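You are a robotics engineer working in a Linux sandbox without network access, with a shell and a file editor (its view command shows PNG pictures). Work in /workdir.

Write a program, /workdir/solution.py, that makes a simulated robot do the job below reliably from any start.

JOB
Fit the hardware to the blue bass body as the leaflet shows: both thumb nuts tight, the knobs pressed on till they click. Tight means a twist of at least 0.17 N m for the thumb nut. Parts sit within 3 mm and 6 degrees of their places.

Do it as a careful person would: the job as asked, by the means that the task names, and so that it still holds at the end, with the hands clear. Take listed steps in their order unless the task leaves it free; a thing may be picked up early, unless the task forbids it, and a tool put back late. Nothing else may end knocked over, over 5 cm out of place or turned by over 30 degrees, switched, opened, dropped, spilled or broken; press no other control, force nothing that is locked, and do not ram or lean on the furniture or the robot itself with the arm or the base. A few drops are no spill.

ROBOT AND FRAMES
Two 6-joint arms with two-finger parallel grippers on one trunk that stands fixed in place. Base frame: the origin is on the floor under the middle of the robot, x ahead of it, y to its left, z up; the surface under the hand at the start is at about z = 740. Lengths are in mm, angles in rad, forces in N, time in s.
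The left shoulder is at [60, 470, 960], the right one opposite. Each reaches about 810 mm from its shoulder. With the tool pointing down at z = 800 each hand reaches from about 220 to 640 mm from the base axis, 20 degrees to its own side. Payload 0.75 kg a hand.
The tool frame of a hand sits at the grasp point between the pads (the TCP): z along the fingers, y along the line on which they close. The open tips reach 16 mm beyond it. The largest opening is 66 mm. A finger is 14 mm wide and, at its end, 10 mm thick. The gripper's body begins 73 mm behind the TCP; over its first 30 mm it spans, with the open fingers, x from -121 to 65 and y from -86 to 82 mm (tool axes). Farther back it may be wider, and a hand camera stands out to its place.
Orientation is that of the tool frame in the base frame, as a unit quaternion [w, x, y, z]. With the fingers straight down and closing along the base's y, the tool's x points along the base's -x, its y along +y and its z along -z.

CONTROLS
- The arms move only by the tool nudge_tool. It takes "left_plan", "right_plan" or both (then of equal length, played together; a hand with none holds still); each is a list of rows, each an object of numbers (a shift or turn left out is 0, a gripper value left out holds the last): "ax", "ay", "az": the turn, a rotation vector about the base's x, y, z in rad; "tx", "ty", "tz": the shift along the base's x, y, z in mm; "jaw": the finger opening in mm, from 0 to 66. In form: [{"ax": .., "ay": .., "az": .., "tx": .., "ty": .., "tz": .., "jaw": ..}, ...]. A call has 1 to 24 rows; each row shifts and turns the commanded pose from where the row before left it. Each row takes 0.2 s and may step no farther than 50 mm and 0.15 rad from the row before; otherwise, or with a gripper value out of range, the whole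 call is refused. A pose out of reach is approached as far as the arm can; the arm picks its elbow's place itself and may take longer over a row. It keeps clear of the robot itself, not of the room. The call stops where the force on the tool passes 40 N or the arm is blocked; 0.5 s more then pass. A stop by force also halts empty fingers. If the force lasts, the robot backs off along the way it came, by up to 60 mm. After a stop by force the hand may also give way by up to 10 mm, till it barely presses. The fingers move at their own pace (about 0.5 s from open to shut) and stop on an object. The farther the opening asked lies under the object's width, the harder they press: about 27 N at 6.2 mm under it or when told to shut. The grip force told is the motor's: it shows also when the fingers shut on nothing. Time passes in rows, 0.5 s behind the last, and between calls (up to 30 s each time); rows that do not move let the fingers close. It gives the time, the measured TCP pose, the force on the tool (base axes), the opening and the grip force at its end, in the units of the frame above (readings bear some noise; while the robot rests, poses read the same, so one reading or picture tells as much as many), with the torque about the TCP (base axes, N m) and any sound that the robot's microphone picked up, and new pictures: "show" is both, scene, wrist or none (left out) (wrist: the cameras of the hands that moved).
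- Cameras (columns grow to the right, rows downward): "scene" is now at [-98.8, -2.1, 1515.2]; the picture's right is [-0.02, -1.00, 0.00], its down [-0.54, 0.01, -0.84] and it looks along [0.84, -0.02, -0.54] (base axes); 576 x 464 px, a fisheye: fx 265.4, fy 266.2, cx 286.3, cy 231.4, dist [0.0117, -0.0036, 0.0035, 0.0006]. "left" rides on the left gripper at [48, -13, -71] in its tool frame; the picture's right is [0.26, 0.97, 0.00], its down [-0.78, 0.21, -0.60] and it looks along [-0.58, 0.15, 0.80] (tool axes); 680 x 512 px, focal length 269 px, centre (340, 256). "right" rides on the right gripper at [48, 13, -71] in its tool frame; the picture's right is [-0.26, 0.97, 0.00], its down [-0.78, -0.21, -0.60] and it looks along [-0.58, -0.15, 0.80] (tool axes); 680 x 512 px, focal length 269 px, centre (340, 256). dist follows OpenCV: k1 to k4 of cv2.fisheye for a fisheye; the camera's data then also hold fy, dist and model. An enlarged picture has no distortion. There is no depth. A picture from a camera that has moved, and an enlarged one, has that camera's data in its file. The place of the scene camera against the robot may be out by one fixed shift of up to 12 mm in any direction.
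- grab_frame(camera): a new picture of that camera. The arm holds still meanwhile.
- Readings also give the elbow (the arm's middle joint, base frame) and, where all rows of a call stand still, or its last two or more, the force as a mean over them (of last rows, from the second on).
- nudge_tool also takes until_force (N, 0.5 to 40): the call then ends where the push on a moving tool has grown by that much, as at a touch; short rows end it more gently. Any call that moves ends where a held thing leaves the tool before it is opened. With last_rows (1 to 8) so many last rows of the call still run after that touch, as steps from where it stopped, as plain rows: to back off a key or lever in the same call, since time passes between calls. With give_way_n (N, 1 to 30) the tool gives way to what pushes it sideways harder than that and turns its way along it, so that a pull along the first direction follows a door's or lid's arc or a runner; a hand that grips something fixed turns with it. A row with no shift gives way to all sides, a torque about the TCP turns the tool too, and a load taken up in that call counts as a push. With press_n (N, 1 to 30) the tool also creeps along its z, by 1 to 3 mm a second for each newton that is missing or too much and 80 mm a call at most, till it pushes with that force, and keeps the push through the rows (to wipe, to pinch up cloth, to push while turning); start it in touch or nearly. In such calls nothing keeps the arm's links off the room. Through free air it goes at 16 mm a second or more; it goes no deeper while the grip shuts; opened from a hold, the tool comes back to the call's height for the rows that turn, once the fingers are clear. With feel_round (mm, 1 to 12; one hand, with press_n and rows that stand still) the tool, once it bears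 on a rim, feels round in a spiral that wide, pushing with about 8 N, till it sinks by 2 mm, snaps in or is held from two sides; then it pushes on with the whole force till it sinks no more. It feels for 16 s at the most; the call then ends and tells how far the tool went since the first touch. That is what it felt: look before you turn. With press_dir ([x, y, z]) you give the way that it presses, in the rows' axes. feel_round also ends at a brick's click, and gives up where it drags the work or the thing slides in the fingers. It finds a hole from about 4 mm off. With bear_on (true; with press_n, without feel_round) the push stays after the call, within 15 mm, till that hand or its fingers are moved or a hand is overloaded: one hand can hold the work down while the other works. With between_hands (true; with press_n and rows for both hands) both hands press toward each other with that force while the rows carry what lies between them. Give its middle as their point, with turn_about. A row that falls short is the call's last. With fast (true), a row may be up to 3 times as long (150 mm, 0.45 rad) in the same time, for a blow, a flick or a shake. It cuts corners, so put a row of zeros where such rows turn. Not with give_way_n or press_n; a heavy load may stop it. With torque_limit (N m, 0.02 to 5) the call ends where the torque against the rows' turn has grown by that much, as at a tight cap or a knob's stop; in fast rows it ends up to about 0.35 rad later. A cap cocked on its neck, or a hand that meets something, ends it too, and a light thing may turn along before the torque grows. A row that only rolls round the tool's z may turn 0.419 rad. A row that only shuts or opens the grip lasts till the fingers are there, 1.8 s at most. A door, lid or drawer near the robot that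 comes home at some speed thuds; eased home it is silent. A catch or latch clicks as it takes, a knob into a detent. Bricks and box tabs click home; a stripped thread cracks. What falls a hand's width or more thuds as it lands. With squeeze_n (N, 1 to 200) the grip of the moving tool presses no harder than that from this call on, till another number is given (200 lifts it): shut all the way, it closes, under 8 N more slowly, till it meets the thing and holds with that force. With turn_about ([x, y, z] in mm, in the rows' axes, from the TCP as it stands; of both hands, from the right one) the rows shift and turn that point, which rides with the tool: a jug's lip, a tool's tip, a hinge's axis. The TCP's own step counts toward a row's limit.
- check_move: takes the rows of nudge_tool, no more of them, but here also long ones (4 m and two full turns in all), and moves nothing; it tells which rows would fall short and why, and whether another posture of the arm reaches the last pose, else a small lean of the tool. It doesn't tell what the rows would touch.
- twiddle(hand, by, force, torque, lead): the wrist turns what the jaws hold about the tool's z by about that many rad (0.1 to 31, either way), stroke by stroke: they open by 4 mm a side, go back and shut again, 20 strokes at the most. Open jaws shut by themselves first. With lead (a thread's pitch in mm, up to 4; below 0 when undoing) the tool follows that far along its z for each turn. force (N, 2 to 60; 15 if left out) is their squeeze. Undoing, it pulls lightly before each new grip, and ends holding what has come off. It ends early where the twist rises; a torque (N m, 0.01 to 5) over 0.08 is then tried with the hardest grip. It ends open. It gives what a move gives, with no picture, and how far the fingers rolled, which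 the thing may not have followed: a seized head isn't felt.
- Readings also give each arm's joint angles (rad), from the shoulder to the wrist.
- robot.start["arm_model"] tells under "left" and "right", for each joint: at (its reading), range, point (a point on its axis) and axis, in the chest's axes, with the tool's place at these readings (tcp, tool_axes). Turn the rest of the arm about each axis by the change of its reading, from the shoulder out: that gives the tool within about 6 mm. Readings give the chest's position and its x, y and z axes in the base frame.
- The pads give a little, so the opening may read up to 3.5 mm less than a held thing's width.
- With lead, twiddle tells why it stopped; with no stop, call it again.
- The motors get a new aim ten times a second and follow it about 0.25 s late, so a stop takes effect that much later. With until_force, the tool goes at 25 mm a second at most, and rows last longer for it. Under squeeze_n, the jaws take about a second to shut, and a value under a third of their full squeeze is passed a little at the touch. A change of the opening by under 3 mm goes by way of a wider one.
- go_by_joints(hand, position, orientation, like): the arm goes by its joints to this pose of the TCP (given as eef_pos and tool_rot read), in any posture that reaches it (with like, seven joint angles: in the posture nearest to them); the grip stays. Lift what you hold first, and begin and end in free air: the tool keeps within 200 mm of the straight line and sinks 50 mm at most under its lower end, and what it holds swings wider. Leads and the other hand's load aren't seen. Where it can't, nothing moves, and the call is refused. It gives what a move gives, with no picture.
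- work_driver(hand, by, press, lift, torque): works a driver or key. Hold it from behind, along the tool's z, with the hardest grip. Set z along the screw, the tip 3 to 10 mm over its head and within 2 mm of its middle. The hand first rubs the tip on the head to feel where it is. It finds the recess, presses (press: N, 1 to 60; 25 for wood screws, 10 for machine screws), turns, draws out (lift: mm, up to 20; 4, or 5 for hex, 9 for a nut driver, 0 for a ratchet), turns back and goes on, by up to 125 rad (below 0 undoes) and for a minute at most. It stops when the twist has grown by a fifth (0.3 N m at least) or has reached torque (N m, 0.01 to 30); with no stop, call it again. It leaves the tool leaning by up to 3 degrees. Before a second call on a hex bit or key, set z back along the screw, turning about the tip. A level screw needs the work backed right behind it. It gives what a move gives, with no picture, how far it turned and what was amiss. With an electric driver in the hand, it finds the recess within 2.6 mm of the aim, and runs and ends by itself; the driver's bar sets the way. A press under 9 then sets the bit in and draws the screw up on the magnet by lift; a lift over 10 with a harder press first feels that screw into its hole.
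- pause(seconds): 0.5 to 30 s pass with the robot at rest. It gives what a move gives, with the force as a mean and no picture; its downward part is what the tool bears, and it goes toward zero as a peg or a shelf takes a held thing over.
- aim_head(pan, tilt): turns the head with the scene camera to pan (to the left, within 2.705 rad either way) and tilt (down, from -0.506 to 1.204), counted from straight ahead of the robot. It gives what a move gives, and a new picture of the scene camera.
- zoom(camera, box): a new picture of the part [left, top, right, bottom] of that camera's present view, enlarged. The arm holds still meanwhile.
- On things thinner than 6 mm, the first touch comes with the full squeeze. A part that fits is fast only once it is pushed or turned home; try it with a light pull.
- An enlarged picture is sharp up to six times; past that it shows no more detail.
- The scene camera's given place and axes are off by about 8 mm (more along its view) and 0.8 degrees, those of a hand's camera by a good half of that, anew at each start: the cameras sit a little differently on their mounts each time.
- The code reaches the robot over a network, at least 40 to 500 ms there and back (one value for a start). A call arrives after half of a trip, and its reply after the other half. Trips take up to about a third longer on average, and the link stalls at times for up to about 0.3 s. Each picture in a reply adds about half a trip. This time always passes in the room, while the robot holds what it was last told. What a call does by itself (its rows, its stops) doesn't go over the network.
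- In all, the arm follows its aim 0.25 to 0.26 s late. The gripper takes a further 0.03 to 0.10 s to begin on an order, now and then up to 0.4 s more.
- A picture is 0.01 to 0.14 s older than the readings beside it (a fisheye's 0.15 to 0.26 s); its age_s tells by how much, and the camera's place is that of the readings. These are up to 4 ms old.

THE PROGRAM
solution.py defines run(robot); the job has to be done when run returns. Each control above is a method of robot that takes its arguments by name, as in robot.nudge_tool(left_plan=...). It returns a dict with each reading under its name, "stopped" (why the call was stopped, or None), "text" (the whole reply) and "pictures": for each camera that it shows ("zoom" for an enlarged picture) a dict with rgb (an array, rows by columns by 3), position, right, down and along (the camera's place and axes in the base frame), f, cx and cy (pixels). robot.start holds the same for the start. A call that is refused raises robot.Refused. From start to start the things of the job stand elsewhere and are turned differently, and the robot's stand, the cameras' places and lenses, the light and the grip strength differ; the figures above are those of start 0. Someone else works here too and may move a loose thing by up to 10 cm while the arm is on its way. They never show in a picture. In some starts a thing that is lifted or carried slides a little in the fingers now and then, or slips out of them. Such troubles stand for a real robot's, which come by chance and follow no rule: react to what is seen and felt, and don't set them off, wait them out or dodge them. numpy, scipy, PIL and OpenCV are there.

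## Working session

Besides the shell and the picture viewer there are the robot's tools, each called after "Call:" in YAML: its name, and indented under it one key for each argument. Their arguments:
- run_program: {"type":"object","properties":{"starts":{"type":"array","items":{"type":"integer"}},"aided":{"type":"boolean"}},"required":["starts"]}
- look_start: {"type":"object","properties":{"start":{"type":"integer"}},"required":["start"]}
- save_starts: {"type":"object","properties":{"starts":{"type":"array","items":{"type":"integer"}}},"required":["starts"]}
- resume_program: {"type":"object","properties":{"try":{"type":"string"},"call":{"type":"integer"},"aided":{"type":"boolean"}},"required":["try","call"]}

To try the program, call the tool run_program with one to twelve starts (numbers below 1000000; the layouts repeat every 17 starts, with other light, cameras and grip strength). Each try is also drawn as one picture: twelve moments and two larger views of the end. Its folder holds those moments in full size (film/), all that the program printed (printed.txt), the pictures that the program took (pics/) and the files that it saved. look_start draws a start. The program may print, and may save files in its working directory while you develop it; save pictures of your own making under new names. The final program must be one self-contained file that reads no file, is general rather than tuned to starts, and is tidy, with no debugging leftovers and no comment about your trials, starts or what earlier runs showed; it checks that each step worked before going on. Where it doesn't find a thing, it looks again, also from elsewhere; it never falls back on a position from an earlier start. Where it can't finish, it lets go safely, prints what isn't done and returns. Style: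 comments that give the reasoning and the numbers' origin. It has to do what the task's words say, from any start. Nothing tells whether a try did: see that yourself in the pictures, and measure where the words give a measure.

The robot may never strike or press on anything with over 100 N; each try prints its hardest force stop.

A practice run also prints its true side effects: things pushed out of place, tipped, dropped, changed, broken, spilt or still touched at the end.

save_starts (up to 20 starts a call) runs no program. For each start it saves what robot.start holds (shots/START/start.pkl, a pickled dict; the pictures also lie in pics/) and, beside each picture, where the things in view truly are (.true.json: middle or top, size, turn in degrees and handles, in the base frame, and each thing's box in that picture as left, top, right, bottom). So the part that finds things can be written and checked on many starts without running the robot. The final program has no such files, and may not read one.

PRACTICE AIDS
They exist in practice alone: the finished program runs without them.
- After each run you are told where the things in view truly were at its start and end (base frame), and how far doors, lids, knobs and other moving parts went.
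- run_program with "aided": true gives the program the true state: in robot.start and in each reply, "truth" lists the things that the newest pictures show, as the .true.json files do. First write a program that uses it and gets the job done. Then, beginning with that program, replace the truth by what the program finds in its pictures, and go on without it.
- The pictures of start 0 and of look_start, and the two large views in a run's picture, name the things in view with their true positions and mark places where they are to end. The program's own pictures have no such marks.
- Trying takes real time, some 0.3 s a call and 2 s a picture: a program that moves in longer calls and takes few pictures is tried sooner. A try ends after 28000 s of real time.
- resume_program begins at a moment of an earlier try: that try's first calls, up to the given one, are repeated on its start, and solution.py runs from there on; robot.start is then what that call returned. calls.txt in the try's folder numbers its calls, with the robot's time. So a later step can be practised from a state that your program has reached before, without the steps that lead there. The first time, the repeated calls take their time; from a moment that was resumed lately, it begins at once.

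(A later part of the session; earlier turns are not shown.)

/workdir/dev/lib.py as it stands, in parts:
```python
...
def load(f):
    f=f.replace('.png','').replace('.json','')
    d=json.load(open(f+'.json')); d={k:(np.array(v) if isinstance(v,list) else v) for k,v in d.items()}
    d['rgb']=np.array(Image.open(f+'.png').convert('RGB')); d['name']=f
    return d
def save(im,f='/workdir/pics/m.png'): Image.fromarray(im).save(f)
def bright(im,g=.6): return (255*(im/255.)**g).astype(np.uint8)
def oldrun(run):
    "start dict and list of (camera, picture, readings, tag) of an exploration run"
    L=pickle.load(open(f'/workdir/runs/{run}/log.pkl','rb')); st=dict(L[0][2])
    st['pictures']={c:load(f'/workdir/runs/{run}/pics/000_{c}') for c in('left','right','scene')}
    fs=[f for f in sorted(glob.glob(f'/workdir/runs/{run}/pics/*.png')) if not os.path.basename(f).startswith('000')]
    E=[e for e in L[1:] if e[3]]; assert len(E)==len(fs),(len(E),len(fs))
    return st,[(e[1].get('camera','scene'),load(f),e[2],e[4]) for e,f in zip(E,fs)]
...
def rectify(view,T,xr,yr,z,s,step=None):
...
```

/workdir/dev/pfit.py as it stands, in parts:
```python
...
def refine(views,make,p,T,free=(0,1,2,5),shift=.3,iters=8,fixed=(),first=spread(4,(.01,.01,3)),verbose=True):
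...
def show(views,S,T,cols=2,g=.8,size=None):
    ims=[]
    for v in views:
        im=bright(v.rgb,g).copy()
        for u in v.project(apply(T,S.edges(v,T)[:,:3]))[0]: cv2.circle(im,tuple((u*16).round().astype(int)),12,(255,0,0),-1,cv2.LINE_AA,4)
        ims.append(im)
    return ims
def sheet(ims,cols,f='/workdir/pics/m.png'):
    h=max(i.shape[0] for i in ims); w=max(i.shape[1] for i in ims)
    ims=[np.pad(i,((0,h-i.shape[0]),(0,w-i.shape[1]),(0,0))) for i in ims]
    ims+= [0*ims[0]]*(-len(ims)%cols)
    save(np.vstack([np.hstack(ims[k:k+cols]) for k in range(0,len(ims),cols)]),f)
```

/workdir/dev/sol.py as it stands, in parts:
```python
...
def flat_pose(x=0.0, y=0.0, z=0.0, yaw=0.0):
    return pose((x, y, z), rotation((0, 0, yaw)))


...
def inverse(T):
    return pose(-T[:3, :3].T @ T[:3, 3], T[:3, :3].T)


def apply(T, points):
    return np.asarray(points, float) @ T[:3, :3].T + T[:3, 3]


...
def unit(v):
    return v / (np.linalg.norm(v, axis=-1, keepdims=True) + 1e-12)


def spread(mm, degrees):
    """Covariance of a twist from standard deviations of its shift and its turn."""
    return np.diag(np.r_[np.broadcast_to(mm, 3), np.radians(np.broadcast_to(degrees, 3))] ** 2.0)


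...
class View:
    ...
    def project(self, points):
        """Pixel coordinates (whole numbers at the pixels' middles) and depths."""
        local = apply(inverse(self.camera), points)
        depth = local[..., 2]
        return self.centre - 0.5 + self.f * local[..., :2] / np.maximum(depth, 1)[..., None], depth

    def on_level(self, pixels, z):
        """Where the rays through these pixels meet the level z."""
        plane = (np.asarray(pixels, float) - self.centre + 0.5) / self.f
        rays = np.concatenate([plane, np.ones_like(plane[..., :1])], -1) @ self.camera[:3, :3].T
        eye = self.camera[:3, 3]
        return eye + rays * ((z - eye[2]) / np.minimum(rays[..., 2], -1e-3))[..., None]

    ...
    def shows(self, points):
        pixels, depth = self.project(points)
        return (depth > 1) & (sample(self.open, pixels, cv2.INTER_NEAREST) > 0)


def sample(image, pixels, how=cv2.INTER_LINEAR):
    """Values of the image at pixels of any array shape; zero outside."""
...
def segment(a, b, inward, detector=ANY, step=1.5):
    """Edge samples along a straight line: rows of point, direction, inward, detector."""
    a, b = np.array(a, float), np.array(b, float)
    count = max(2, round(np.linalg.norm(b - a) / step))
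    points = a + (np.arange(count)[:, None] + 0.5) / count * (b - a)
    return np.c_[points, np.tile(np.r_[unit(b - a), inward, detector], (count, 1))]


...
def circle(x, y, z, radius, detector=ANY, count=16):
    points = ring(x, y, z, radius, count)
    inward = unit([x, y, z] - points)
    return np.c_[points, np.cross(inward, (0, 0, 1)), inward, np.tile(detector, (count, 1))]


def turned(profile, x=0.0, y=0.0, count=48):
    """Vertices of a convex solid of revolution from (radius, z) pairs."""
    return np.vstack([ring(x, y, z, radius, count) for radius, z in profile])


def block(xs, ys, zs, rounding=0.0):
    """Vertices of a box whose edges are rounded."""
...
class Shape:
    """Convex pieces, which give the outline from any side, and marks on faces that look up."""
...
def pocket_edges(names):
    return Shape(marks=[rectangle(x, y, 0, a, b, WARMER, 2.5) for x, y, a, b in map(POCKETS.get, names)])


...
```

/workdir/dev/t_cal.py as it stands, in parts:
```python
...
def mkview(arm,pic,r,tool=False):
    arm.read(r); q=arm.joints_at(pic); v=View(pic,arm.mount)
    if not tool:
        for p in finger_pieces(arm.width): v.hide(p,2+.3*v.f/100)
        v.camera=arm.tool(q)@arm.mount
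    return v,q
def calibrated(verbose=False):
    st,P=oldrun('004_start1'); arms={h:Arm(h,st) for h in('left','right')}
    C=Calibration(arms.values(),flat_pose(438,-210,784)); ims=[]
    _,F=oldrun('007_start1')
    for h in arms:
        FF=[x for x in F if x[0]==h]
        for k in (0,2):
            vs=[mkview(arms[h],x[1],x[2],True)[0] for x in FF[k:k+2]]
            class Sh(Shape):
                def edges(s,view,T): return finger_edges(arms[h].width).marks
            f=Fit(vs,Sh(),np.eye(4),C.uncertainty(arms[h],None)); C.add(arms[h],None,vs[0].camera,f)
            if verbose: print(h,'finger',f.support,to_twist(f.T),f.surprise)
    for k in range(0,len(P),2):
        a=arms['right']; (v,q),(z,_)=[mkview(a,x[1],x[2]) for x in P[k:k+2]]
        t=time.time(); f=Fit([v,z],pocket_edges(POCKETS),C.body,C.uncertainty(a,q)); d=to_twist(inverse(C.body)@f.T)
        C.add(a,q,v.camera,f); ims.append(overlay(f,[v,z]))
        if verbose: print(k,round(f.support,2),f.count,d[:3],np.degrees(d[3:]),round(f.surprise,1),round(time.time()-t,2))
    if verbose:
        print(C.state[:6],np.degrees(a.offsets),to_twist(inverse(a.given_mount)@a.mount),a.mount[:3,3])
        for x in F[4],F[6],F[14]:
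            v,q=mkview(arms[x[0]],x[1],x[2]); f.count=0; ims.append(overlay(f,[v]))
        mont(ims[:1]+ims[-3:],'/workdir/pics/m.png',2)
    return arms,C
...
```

View /workdir/pics/m.png

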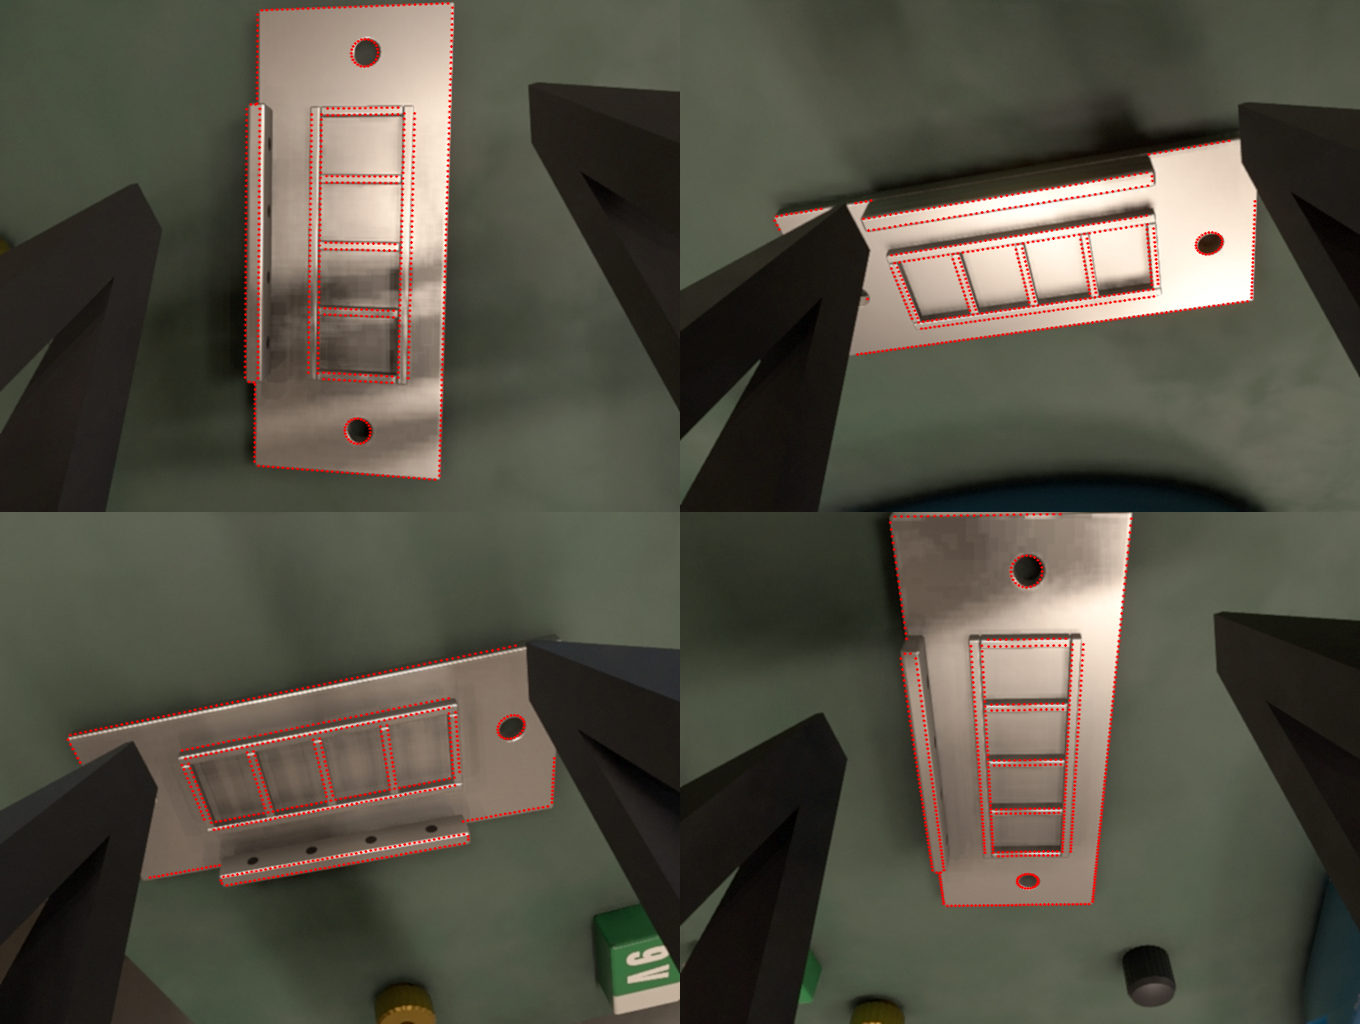

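```bash
cd /workdir/dev; cat > t4.py <<'E'
from pfit import *
V,B=pickle.load(open('views5.pkl','rb'))
ims=[]
def at(x,y,yaw,z=741.2): return flat_pose(x+6.3,y-0.2+(x-329)*-0.012,z,np.radians(yaw))
def go(name,ks,make,p,T,**kw):
    vs=[V[k] for k in ks]; print(name,end=' ')
    p,T=refine(vs,make,p,T,**kw); ims.extend(show(vs,make(**p),T)); return p,T
def nut(r,h,c,hr): return Shape([turned([(r,0),(r,h-c),(r-c,h)])],[circle(0,0,h,hr)],step=.8)
go('nut',(34,38),nut,dict(r=12,h=15,c=1,hr=3.3),at(458,-546,0),free=(0,1,2),iters=10)
def knob(r,h1,r2,h2,h):
    dome=[(r2*np.sin(a),h2+(h-h2)*np.cos(a)) for a in np.radians([0,20,40,60,90])]
    return Shape([turned([(r,0),(r,h1)]+dome)],[circle(0,0,h2,r2)],step=.8)
go('knob',(42,45),knob,dict(r=10,h1=15,r2=9,h2=16,h=19),at(447,-422,0),free=(0,1,2),iters=10,fixed=('h',))
def bat(a,b,w,h,r,band): return Shape([block((-a,b),(-w/2,w/2),(0,h),r)],[segment((band,-11,h),(band,11,h),(1,0,0))],step=1)
go('bat',(23,27,31),bat,dict(a=24,b=22,w=26,h=17,r=1.5,band=10),at(408,-581,-94),iters=10,fixed=('a',))
def saddle(l,w,h,r,s): return Shape([block((-l/2,l/2),(-w/2,w/2),(0,h),r)],[segment((-9,k*s/2,h),(9,k*s/2,h),(0,-k,0),DARKER,1) for k in(-1,1)],step=.8)
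sheet([cv2.resize(i,None,fx=.7,fy=.7,interpolation=cv2.INTER_AREA) for i in ims],4)
E
python3 t4.py
```

```text
nut T [ 464.55 -545.83  740.4 ] 0.05 rms 0.27 {'r': '11.92(0.03)', 'h': '15.02(0.15)', 'c': '0.96(0.08)', 'hr': '3.31(0.03)'} shifts [ 1.13 -0.07 -1.36  0.4 ]
knob T [ 453.13 -422.84  741.05] 1.86 rms 0.29 {'r': '9.84(0.03)', 'h1': '14.79(0.43)', 'r2': '9.67(0.09)', 'h2': '15.76(0.22)'} shifts [ 0.76 -0.03 -0.7   0.07]
bat T [ 414.5  -580.96  739.12] -93.78 rms 0.22 {'b': '22.14(0.11)', 'w': '25.97(0.06)', 'h': '17.42(0.23)', 'r': '1.97(0.16)', 'band': '8.21(0.11)'} shifts [ 0.45  0.48  0.65 -0.49  0.11  0.46]
```

View /workdir/pics/m.png

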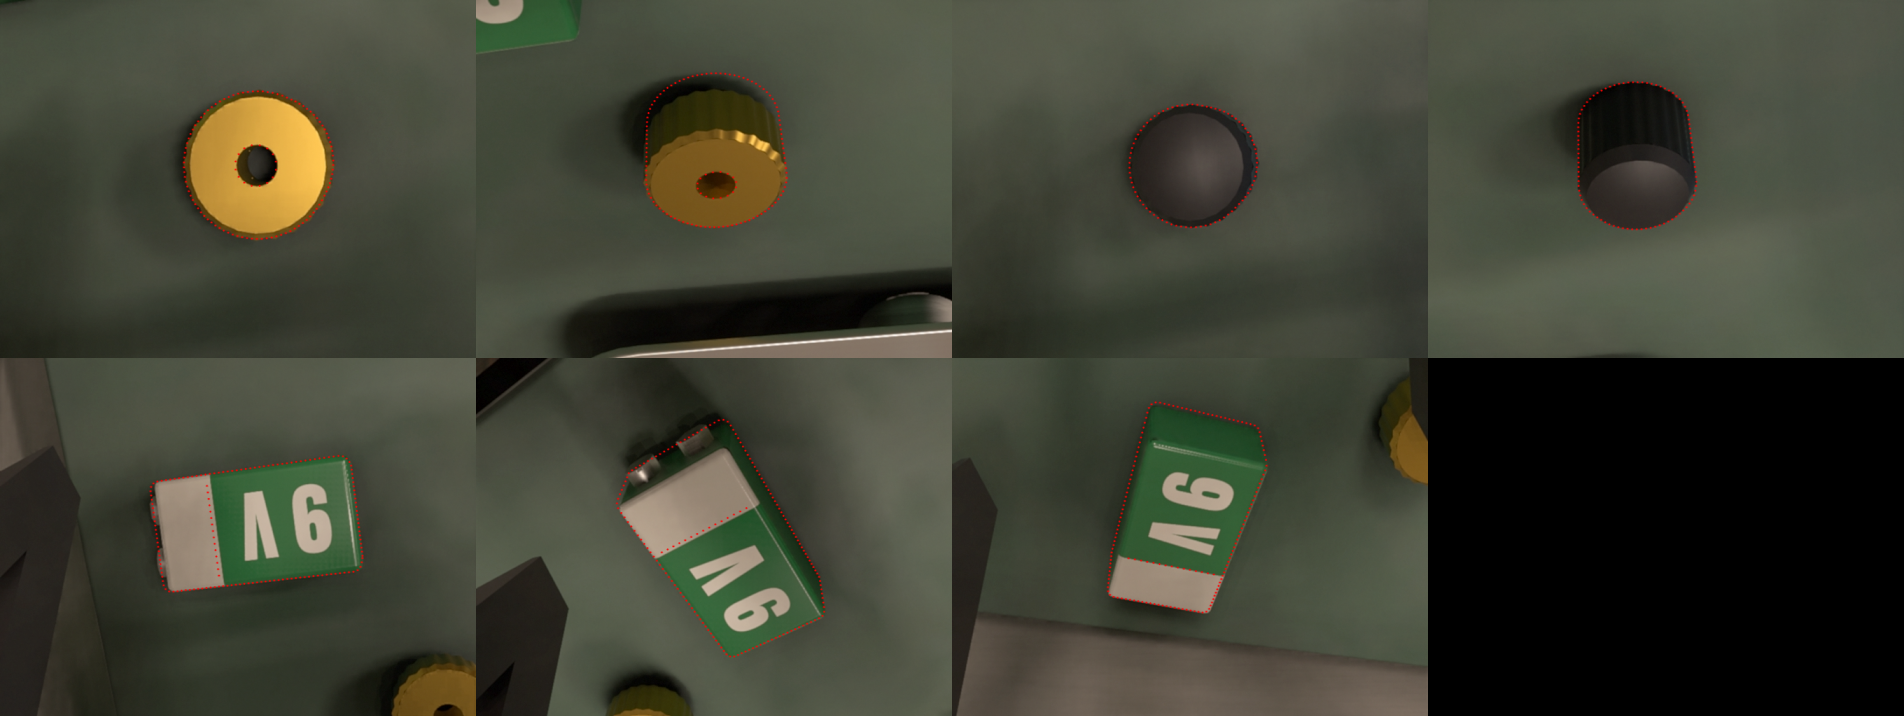

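```bash
cd /workdir/dev; cat > t4.py <<'E'
from pfit import *
V,B=pickle.load(open('views5.pkl','rb'))
ims=[]
def at(x,y,yaw,z=741.2): return flat_pose(x+6.3,y,z,np.radians(yaw))
def go(name,ks,make,p,T,**kw):
    vs=[V[k] for k in ks]; print(name,end=' ')
    p,T=refine(vs,make,p,T,**kw); ims.extend(show(vs,make(**p),T)); return p,T
def nut(r,h,c,hr,z0): return Shape([turned([(r,z0),(r,h-c),(r-c,h)])],[circle(0,0,h,hr)],step=.8)
go('nut',(34,38),nut,dict(r=12,h=15,c=1,hr=3.3,z0=5),at(458,-546,0),free=(0,1,2),iters=10,fixed=('h',))
def knob(r,h1,r2,h2,h):
    dome=[(r2*np.sin(a),h2+(h-h2)*np.cos(a)) for a in np.radians([0,20,40,60,90])]
    return Shape([turned([(r,0),(r,h1)]+dome)],[circle(0,0,h2,r2,count=40)],step=.8,)
class K(Shape):
    def edges(s,view,T): return np.vstack([Shape.edges(s,view,T),s.marks])
def knob(r,h1,r2,h2,h):
    dome=[(r2*np.sin(a),h2+(h-h2)*np.cos(a)) for a in np.radians([0,20,40,60,90])]
    return K([turned([(r,0),(r,h1)]+dome)],[circle(0,0,h2,r2,count=40)],step=.8,)
go('knob',(42,45),knob,dict(r=10,h1=15,r2=8.5,h2=17,h=19),at(447,-422,0),free=(0,1,2),iters=10,fixed=('h',))
def plate(L,W,t,x0,pitch,sr,h,nr,nh):
    a=L/2-W/2
    slab=np.vstack([turned([(W/2,t-2),(W/2,t)],s*a) for s in(-1,1)])
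    return K([slab],[circle(x0+k*pitch,0,h,sr) for k in(-1,0,1)],step=1.5)
p,T=go('plate',(49,52,56),plate,dict(L=170,W=40,t=17,x0=-35,pitch=34,sr=2.5,h=31,nr=5,nh=3),at(532,-509,-97),iters=14,fixed=('h','nr','nh'))
ims2=[bright(rectify(V[k],T,(-90,30),(-25,25),z,8,10),.8) for k,z in ((49,p['t']),(49,31),(52,p['t']),(52,31),(56,p['t']),(56,31))]
sheet(ims2,2,'/workdir/pics/m2.png')
sheet([cv2.resize(i,None,fx=.7,fy=.7,interpolation=cv2.INTER_AREA) for i in ims],4)
E
python3 t4.py
```

```text
nut T [ 464.6  -545.85  740.38] -0.86 rms 0.29 {'r': '11.99(0.03)', 'c': '1.02(0.08)', 'hr': '3.31(0.03)', 'z0': '4.39(0.09)'} shifts [ 0.99 -0.1  -1.07  0.33]
knob T [ 453.22 -422.78  740.96] -1.17 rms 0.27 {'r': '9.84(0.03)', 'h1': '14.96(0.17)', 'r2': '8.45(0.02)', 'h2': '17.29(0.08)'} shifts [ 1.04 -0.19 -1.16  0.46]
plate T [ 537.84 -508.64  738.35] -97.07 rms 0.23 {'L': '170.04(0.24)', 'W': '39.24(0.07)', 't': '18.28(0.11)', 'x0': '-34.72(0.16)', 'pitch': '34.40(0.09)', 'sr': '1.85(0.07)'} shifts [-0.23  0.15 -0.01  0.26 -0.24  0.55]
```

View /workdir/pics/m2.png

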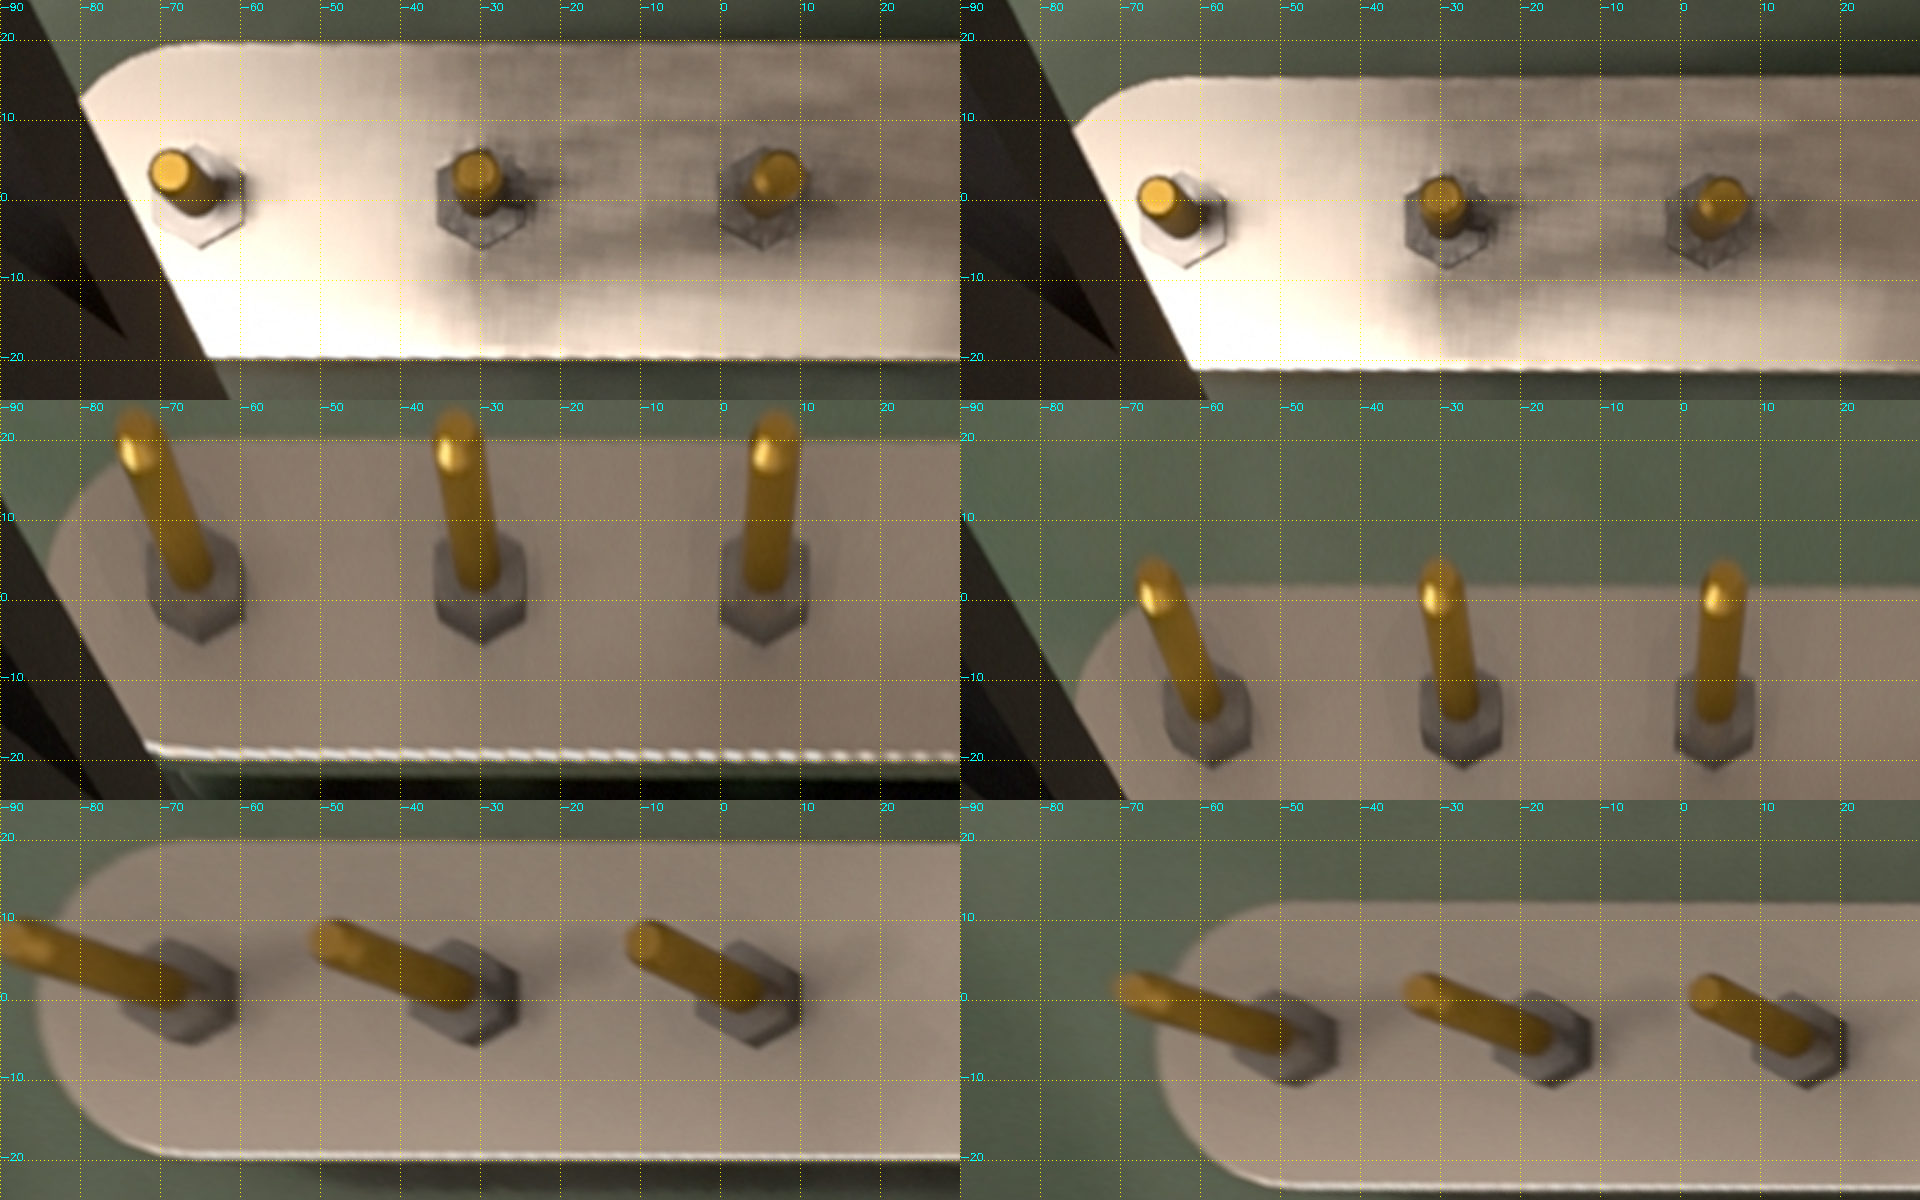

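```bash
cd /workdir/dev; cat > t5.py <<'E'
from t_cal import *
from pfit import *
V,B=pickle.load(open('views5.pkl','rb'))
arms,C=calibrated()
st,P=oldrun('004_start1')
V4=[mkview(arms['right'],x[1],x[2])[0] for x in P]
pickle.dump(V4,open('views4.pkl','wb'))
ims=[]
for (x,y) in ((56,-76),(-56,-76),(-85,26),(-85,63)):
    c=[v for v in list(V.values())+V4 if v.shows(apply(B,np.array([[x,y,0],[x,y,14]]))).all()]
    c.sort(key=lambda v:-v.f/np.linalg.norm(v.camera[:3,3]-apply(B,(x,y,0))))
    for v in c[:6]:
        im=bright(rectify(v,B,(x-16,x+16),(y-16,y+16),0,9,5),.8)
        e=apply(inverse(B),v.camera[:3,3]); cv2.putText(im,str(e.round()),(5,280),0,.5,(255,255,255)); ims.append(im)
    ims+=[ims[0]*0]*(-len(ims)%6)
sheet(ims,6)
E
python3 t5.py
```

```text
(no output)
```

View /workdir/pics/m.png

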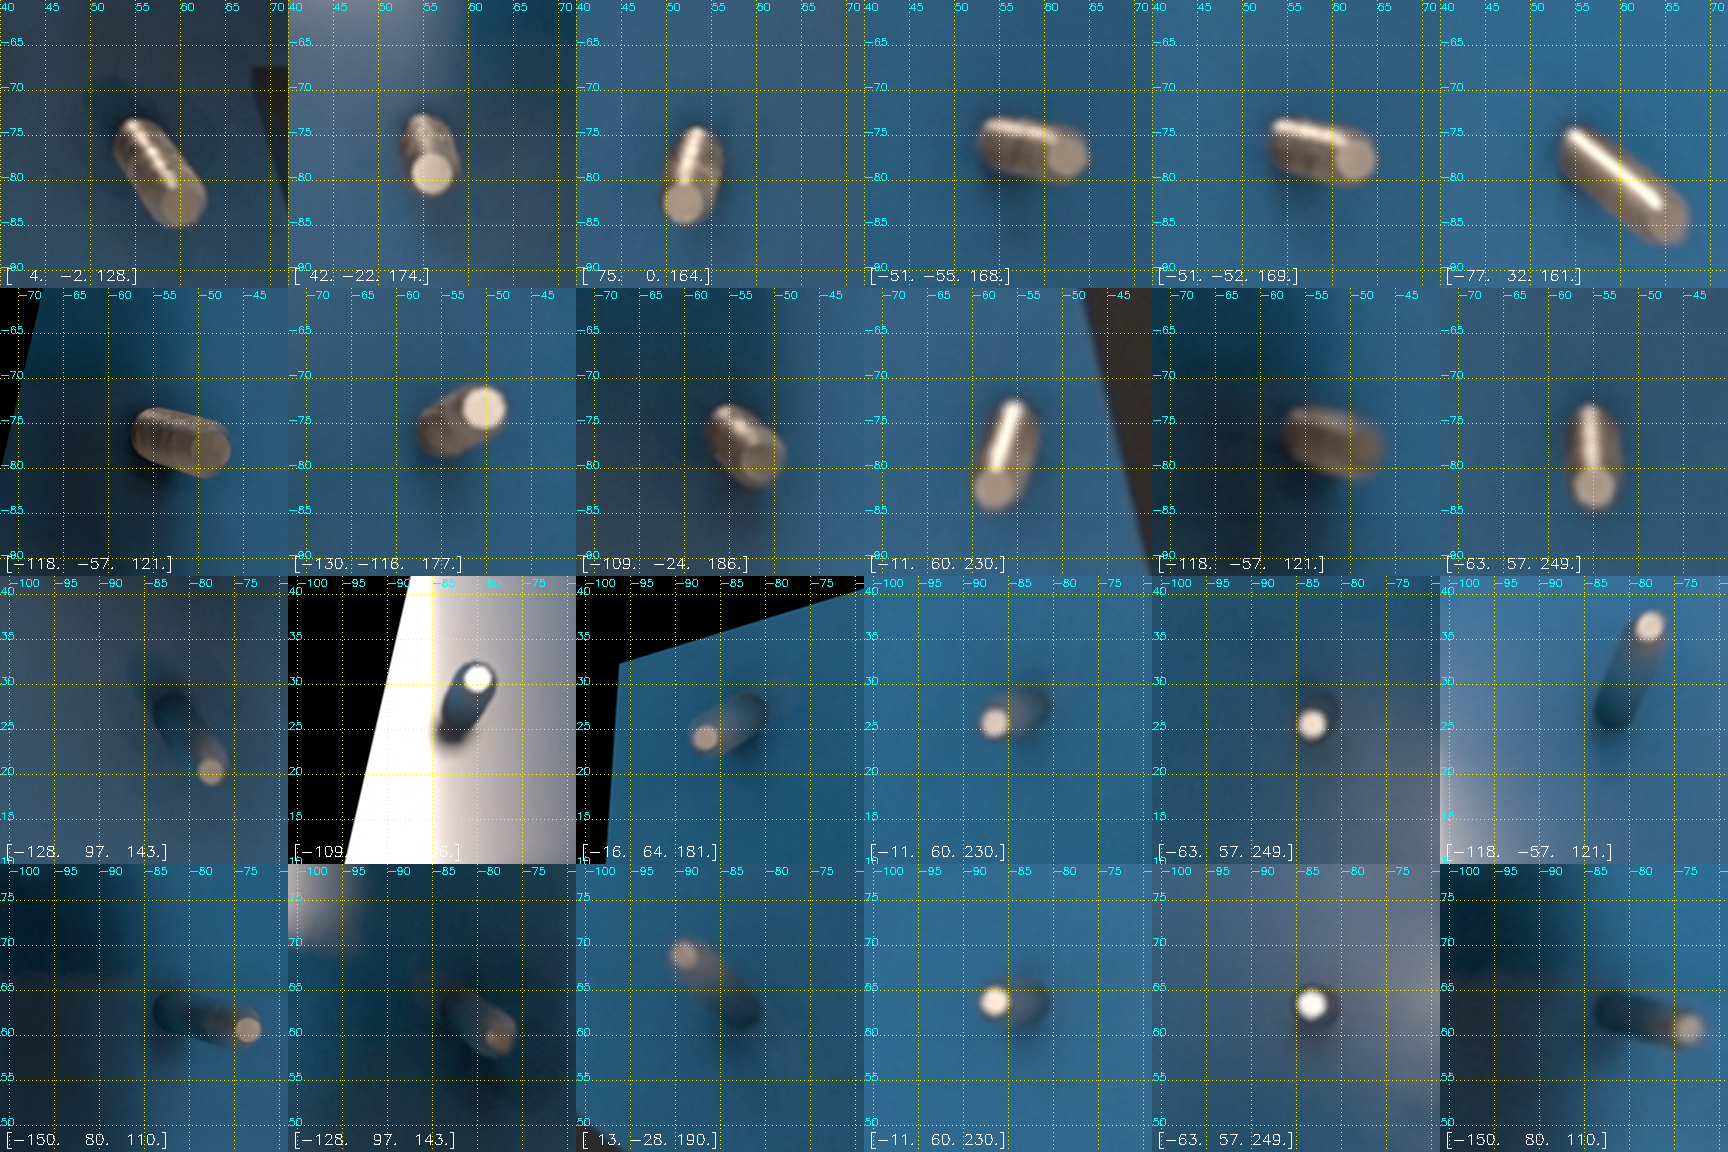

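```bash
cd /workdir/dev; cat > t6.py <<'E'
from pfit import *
V,B=pickle.load(open('views5.pkl','rb')); V4=pickle.load(open('views4.pkl','rb'))
vs=[]
for k in range(0,len(V4),2):
    f=Fit(V4[k:k+2],pocket_edges(POCKETS),B,spread(1,.4))
    v=V4[k+1]; v.camera=B@inverse(f.T)@v.camera; vs.append(v)
class K(Shape):
    def edges(s,view,T):
        m=s.marks[view.shows(apply(T,s.marks[:,:3]))]
        return np.vstack([Shape(s.pieces,step=.8).edges(view,T),m])
def studs(x1,x2,y1,y2,h,r,c): return K([turned([(r,0),(r,h-c),(r-c,h)],x,y,24) for x,y in((x1,y1),(x2,y2))],[circle(x,y,h,r-c) for x,y in((x1,y1),(x2,y2))])
refine(vs,studs,dict(x1=55,x2=-55,y1=-76,y2=-76,h=10.5,r=3,c=.7),B,free=(),first=None,shift=.05)
refine(vs,studs,dict(x1=-82,x2=-82,y1=27,y2=63,h=12,r=2,c=.5),B,free=(),first=None,shift=.05)
ims=[]
def go(name,ks,make,p,T,**kw):
    for k in ks:
        vs=[V[k]]; print(name,k,end=' ')
        T2=Fit(vs,make(**p),T,spread((10,10,5),(2,2,4))).T
        p2,T2=refine(vs,make,p,T2,free=range(6),first=None,shift=.001,**kw); ims.extend(show(vs,make(**p2),T2))
def at(x,y,yaw,z=741.2): return flat_pose(x,y,z,np.radians(yaw))
def saddle(l,w,h,r,s): return Shape([block((-l/2,l/2),(-w/2,w/2),(0,h),r)],[segment((-9,k*s/2,h),(9,k*s/2,h),(0,-k,0),DARKER,1) for k in(-1,1)],step=.8)
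def pickup(l,w,h,r,px,py,dr): return Shape([block((-w/2,w/2),(-l/2,l/2),(0,h),r)],[circle(a*px,b*py,h,dr,LIGHTER) for a in(-1,1) for b in(-1.5,-.5,.5,1.5)],step=1.5)
def rest(l,w,h,r,hx,hr): return Shape([block((-l/2,l/2),(-w/2,w/2),(0,h),r)],[circle(a*hx,0,h,hr,DARKER) for a in(-1,1)],step=1)
for k,P in((76,(514,196,747)),(80,(514,196,747)),(83,(514,196,747)),(87,(359,238,765)),(91,(359,238,765)),(94,(520,353,755)),(98,(520,353,755))):
    print(k,V[k].project(np.array(P,float))[0],V[k].on_level(np.array([340,256]),P[2]))
E
python3 t6.py
```

```text
T [ 442.95 -215.55  782.27] -0.01 rms 0.28 {'x1': '55.04(0.06)', 'x2': '-55.03(0.06)', 'y1': '-76.10(0.05)', 'y2': '-75.97(0.06)', 'h': '10.75(0.09)', 'r': '2.81(0.03)', 'c': '0.76(0.05)'} shifts [-0.04  0.   -0.02  0.01 -0.    0.02  0.   -0.    0.03 -0.01  0.    0.   -0.01  0.01  0.    0.    0.    0.    0.    0.   -0.01  0.01  0.04  0.01 -0.01 -0.01]
T [ 442.95 -215.55  782.27] -0.01 rms 0.26 {'x1': '-82.03(0.04)', 'x2': '-82.05(0.04)', 'y1': '27.05(0.04)', 'y2': '63.05(0.04)', 'h': '12.44(0.09)', 'r': '2.31(0.03)', 'c': '1.07(0.04)'} shifts [-0.   -0.04 -0.02 -0.03  0.    0.02  0.    0.    0.    0.   -0.   -0.02  0.02 -0.02 -0.02  0.01  0.    0.   -0.01  0.02  0.    0.    0.    0.    0.    0.  ]
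76 [347.77 239.89] [516.09 195.62 747.  ]
80 [351.77 229.03] [518.77 195.82 747.  ]
83 [351.28 232.72] [514.32 192.46 747.  ]
87 [351.98 251.54] [360.33 235.88 765.  ]
91 [340.32 286.27] [350.4  235.71 765.  ]
94 [347.52 253.93] [520.64 351.83 755.  ]
98 [345.56 267.36] [517.87 354.31 755.  ]
```

```bash
cd /workdir/dev; cat >> t6.py <<'E'
go('saddle',(76,80,83),saddle,dict(l=22,w=15,h=15,r=1,s=2.4),at(514,196,-93),fixed=('l',))
go('pickup',(87,91),pickup,dict(l=89,w=38,h=25,r=2.5,px=8,py=19,dr=3.7),at(359,238,-173),fixed=('l',))
go('rest',(94,98),rest,dict(l=60,w=16,h=15,r=.8,hx=18,hr=3.1),at(520,353,10),fixed=('l',))
sheet([cv2.resize(i,None,fx=.7,fy=.7,interpolation=cv2.INTER_AREA) for i in ims],4)
E
python3 t6.py | tail -7
```

```text
saddle 76 T [519.02 188.91 723.59] -91.19 rms 0.19 {'w': '14.79(0.20)', 'h': '16.57(0.32)', 'r': '0.30(0.80)', 's': '2.10(0.06)'} shifts [ 0. -0.]
saddle 80 T [513.99 187.24 741.81] -91.9 rms 0.19 {'w': '14.94(0.16)', 'h': '15.89(0.15)', 'r': '1.14(0.17)', 's': '1.98(0.06)'} shifts [ 0. -0.]
saddle 83 T [516.79 186.24 743.07] -91.68 rms 0.19 {'w': '14.66(0.08)', 'h': '14.75(0.27)', 'r': '0.95(0.20)', 's': '1.96(0.04)'} shifts [ 0. -0.]
pickup 87 T [362.34 227.39 734.32] -171.73 rms 0.08 {'w': '37.91(0.05)', 'h': '25.30(22.36)', 'r': '3.07(0.19)', 'px': '8.03(0.03)', 'py': '19.07(0.03)', 'dr': '3.67(0.02)'} shifts [-0.  0.]
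pickup 91 T [356.28 223.78 742.27] -172.33 rms 0.16 {'w': '37.84(0.25)', 'h': '25.05(0.18)', 'r': '3.12(0.34)', 'px': '8.08(0.08)', 'py': '19.07(0.05)', 'dr': '3.65(0.03)'} shifts [-0. -0.]
rest 94 T [527.05 346.37 733.84] 11.38 rms 0.2 {'w': '15.95(0.16)', 'h': '16.90(5.59)', 'r': '0.87(0.28)', 'hx': '17.99(0.06)', 'hr': '2.99(0.03)'} shifts [ 0. -0.]
rest 98 T [528.2  347.29 744.15] 11.43 rms 0.13 {'w': '15.57(0.33)', 'h': '14.67(0.32)', 'r': '-0.09(0.16)', 'hx': '18.12(0.14)', 'hr': '2.97(0.04)'} shifts [0. 0.]
```

View /workdir/pics/m.png

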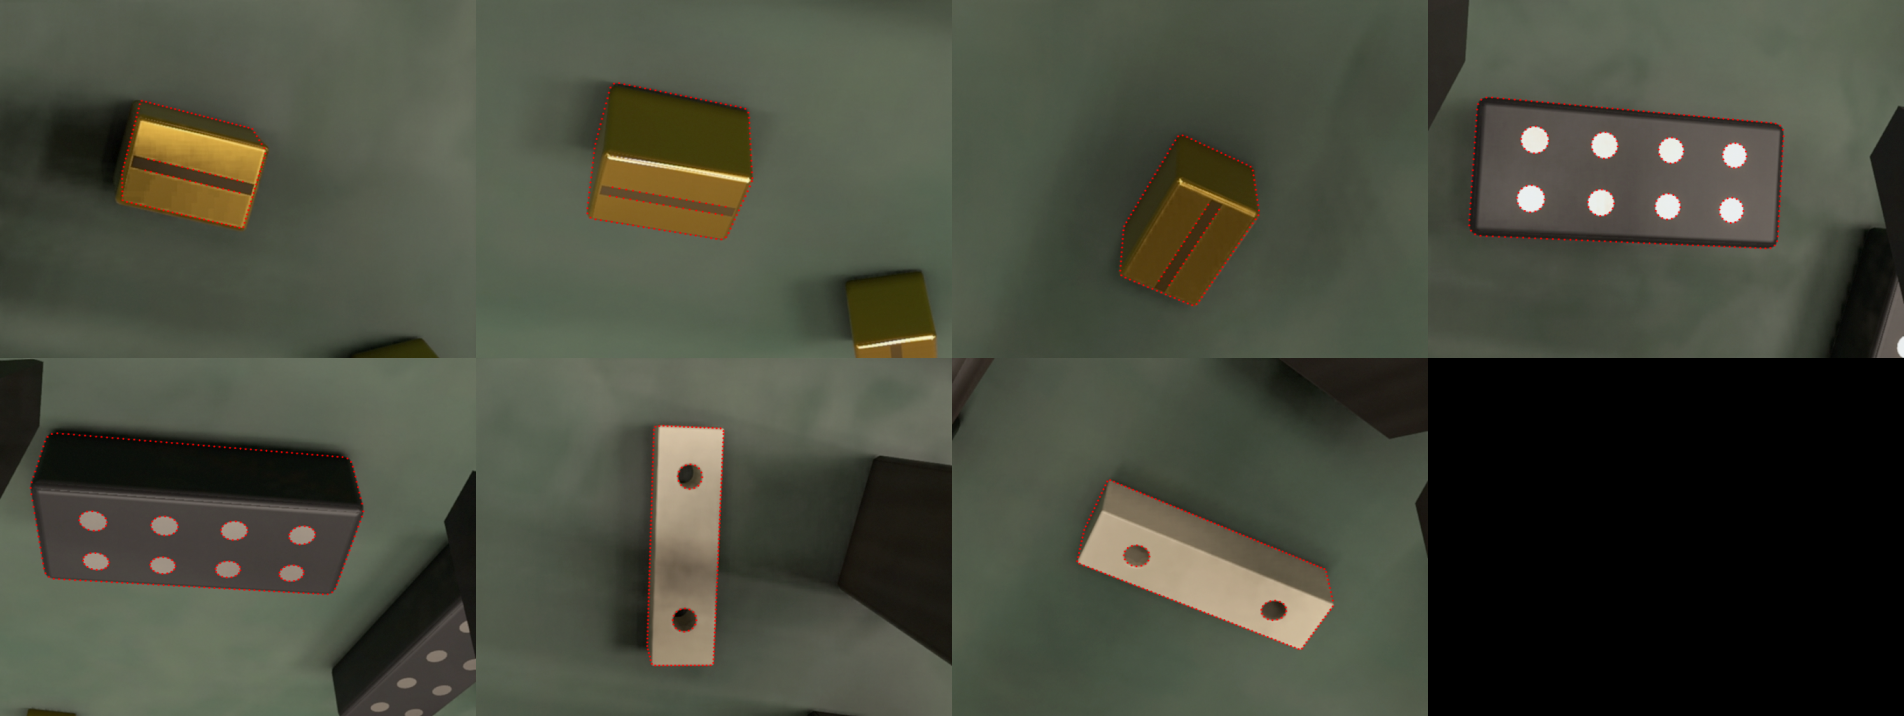

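```bash
cd /workdir/dev; cat > t7.py <<'E'
from pfit import *
V,B=pickle.load(open('views5.pkl','rb')); V4=pickle.load(open('views4.pkl','rb'))
st,P=oldrun('004_start1')
a=Arm('right',st); print(a.limits,a.axes,a.pivots,a.rest,a.rest_tool,sep='\n')
vs=[]
for k in range(0,len(V4),2):
    f=Fit(V4[k:k+2],pocket_edges(POCKETS),B,spread(1,.4))
    for v in V4[k:k+2]: v.camera=B@inverse(f.T)@v.camera; vs.append(v)
pickle.dump(vs,open('views4b.pkl','wb'))
s=2.5;xr=(-190,190);yr=(-170,350)
X,Y=np.meshgrid(np.arange(xr[0],xr[1],1/s),np.arange(yr[1],yr[0],-1/s))
Pts=apply(B,np.stack([X,Y,np.full_like(X,-2)],-1))
best=np.full(X.shape,-1.); im=np.zeros(X.shape+(3,),np.uint8)
for v in vs[::2]:
    d=unit(v.camera[:3,3]-Pts)[...,2]*v.shows(Pts)
    m=d>best; im[m]=sample(v.rgb,v.project(Pts)[0])[m]; best[m]=d[m]
im=bright(im,.7)
for x in range(-180,190,20):
    c=int((x-xr[0])*s); im[::4,c]=(255,255,0); cv2.putText(im,'%g'%x,(c,10),0,.35,(0,255,255))
for y in range(-160,350,20):
    r=int((yr[1]-y)*s); im[r,::4]=(255,255,0); cv2.putText(im,'%g'%y,(0,r),0,.35,(0,255,255))
save(im)
E
python3 t7.py
```

```text
[[-3.05  3.05]
 [-1.82  1.22]
 [ 0.03  3.11]
 [-3.05  3.05]
 [-1.83  2.2 ]
 [-3.05  3.05]]
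[[ 0.    0.    1.  ]
 [-0.79  0.61  0.  ]
 [-0.79  0.61  0.  ]
 [ 0.61  0.79 -0.01]
 [-0.79  0.61 -0.  ]
 [-0.01 -0.01 -1.  ]]
[[  60.  -469.8  911.7]
 [  60.  -469.8  959.8]
 [ 151.5 -351.2 1226.4]
 [ 273.7 -192.8 1223.9]
 [ 334.7 -113.7 1222.6]
 [ 333.8 -114.9 1117.9]]
[ 0.91  0.32  1.27 -0.    1.57  0.91]
[[  -1.     -0.     -0.01  332.9 ]
 [  -0.      1.     -0.01 -116.1 ]
 [   0.01   -0.01   -1.   1022.9 ]
 [   0.      0.      0.      1.  ]]
```

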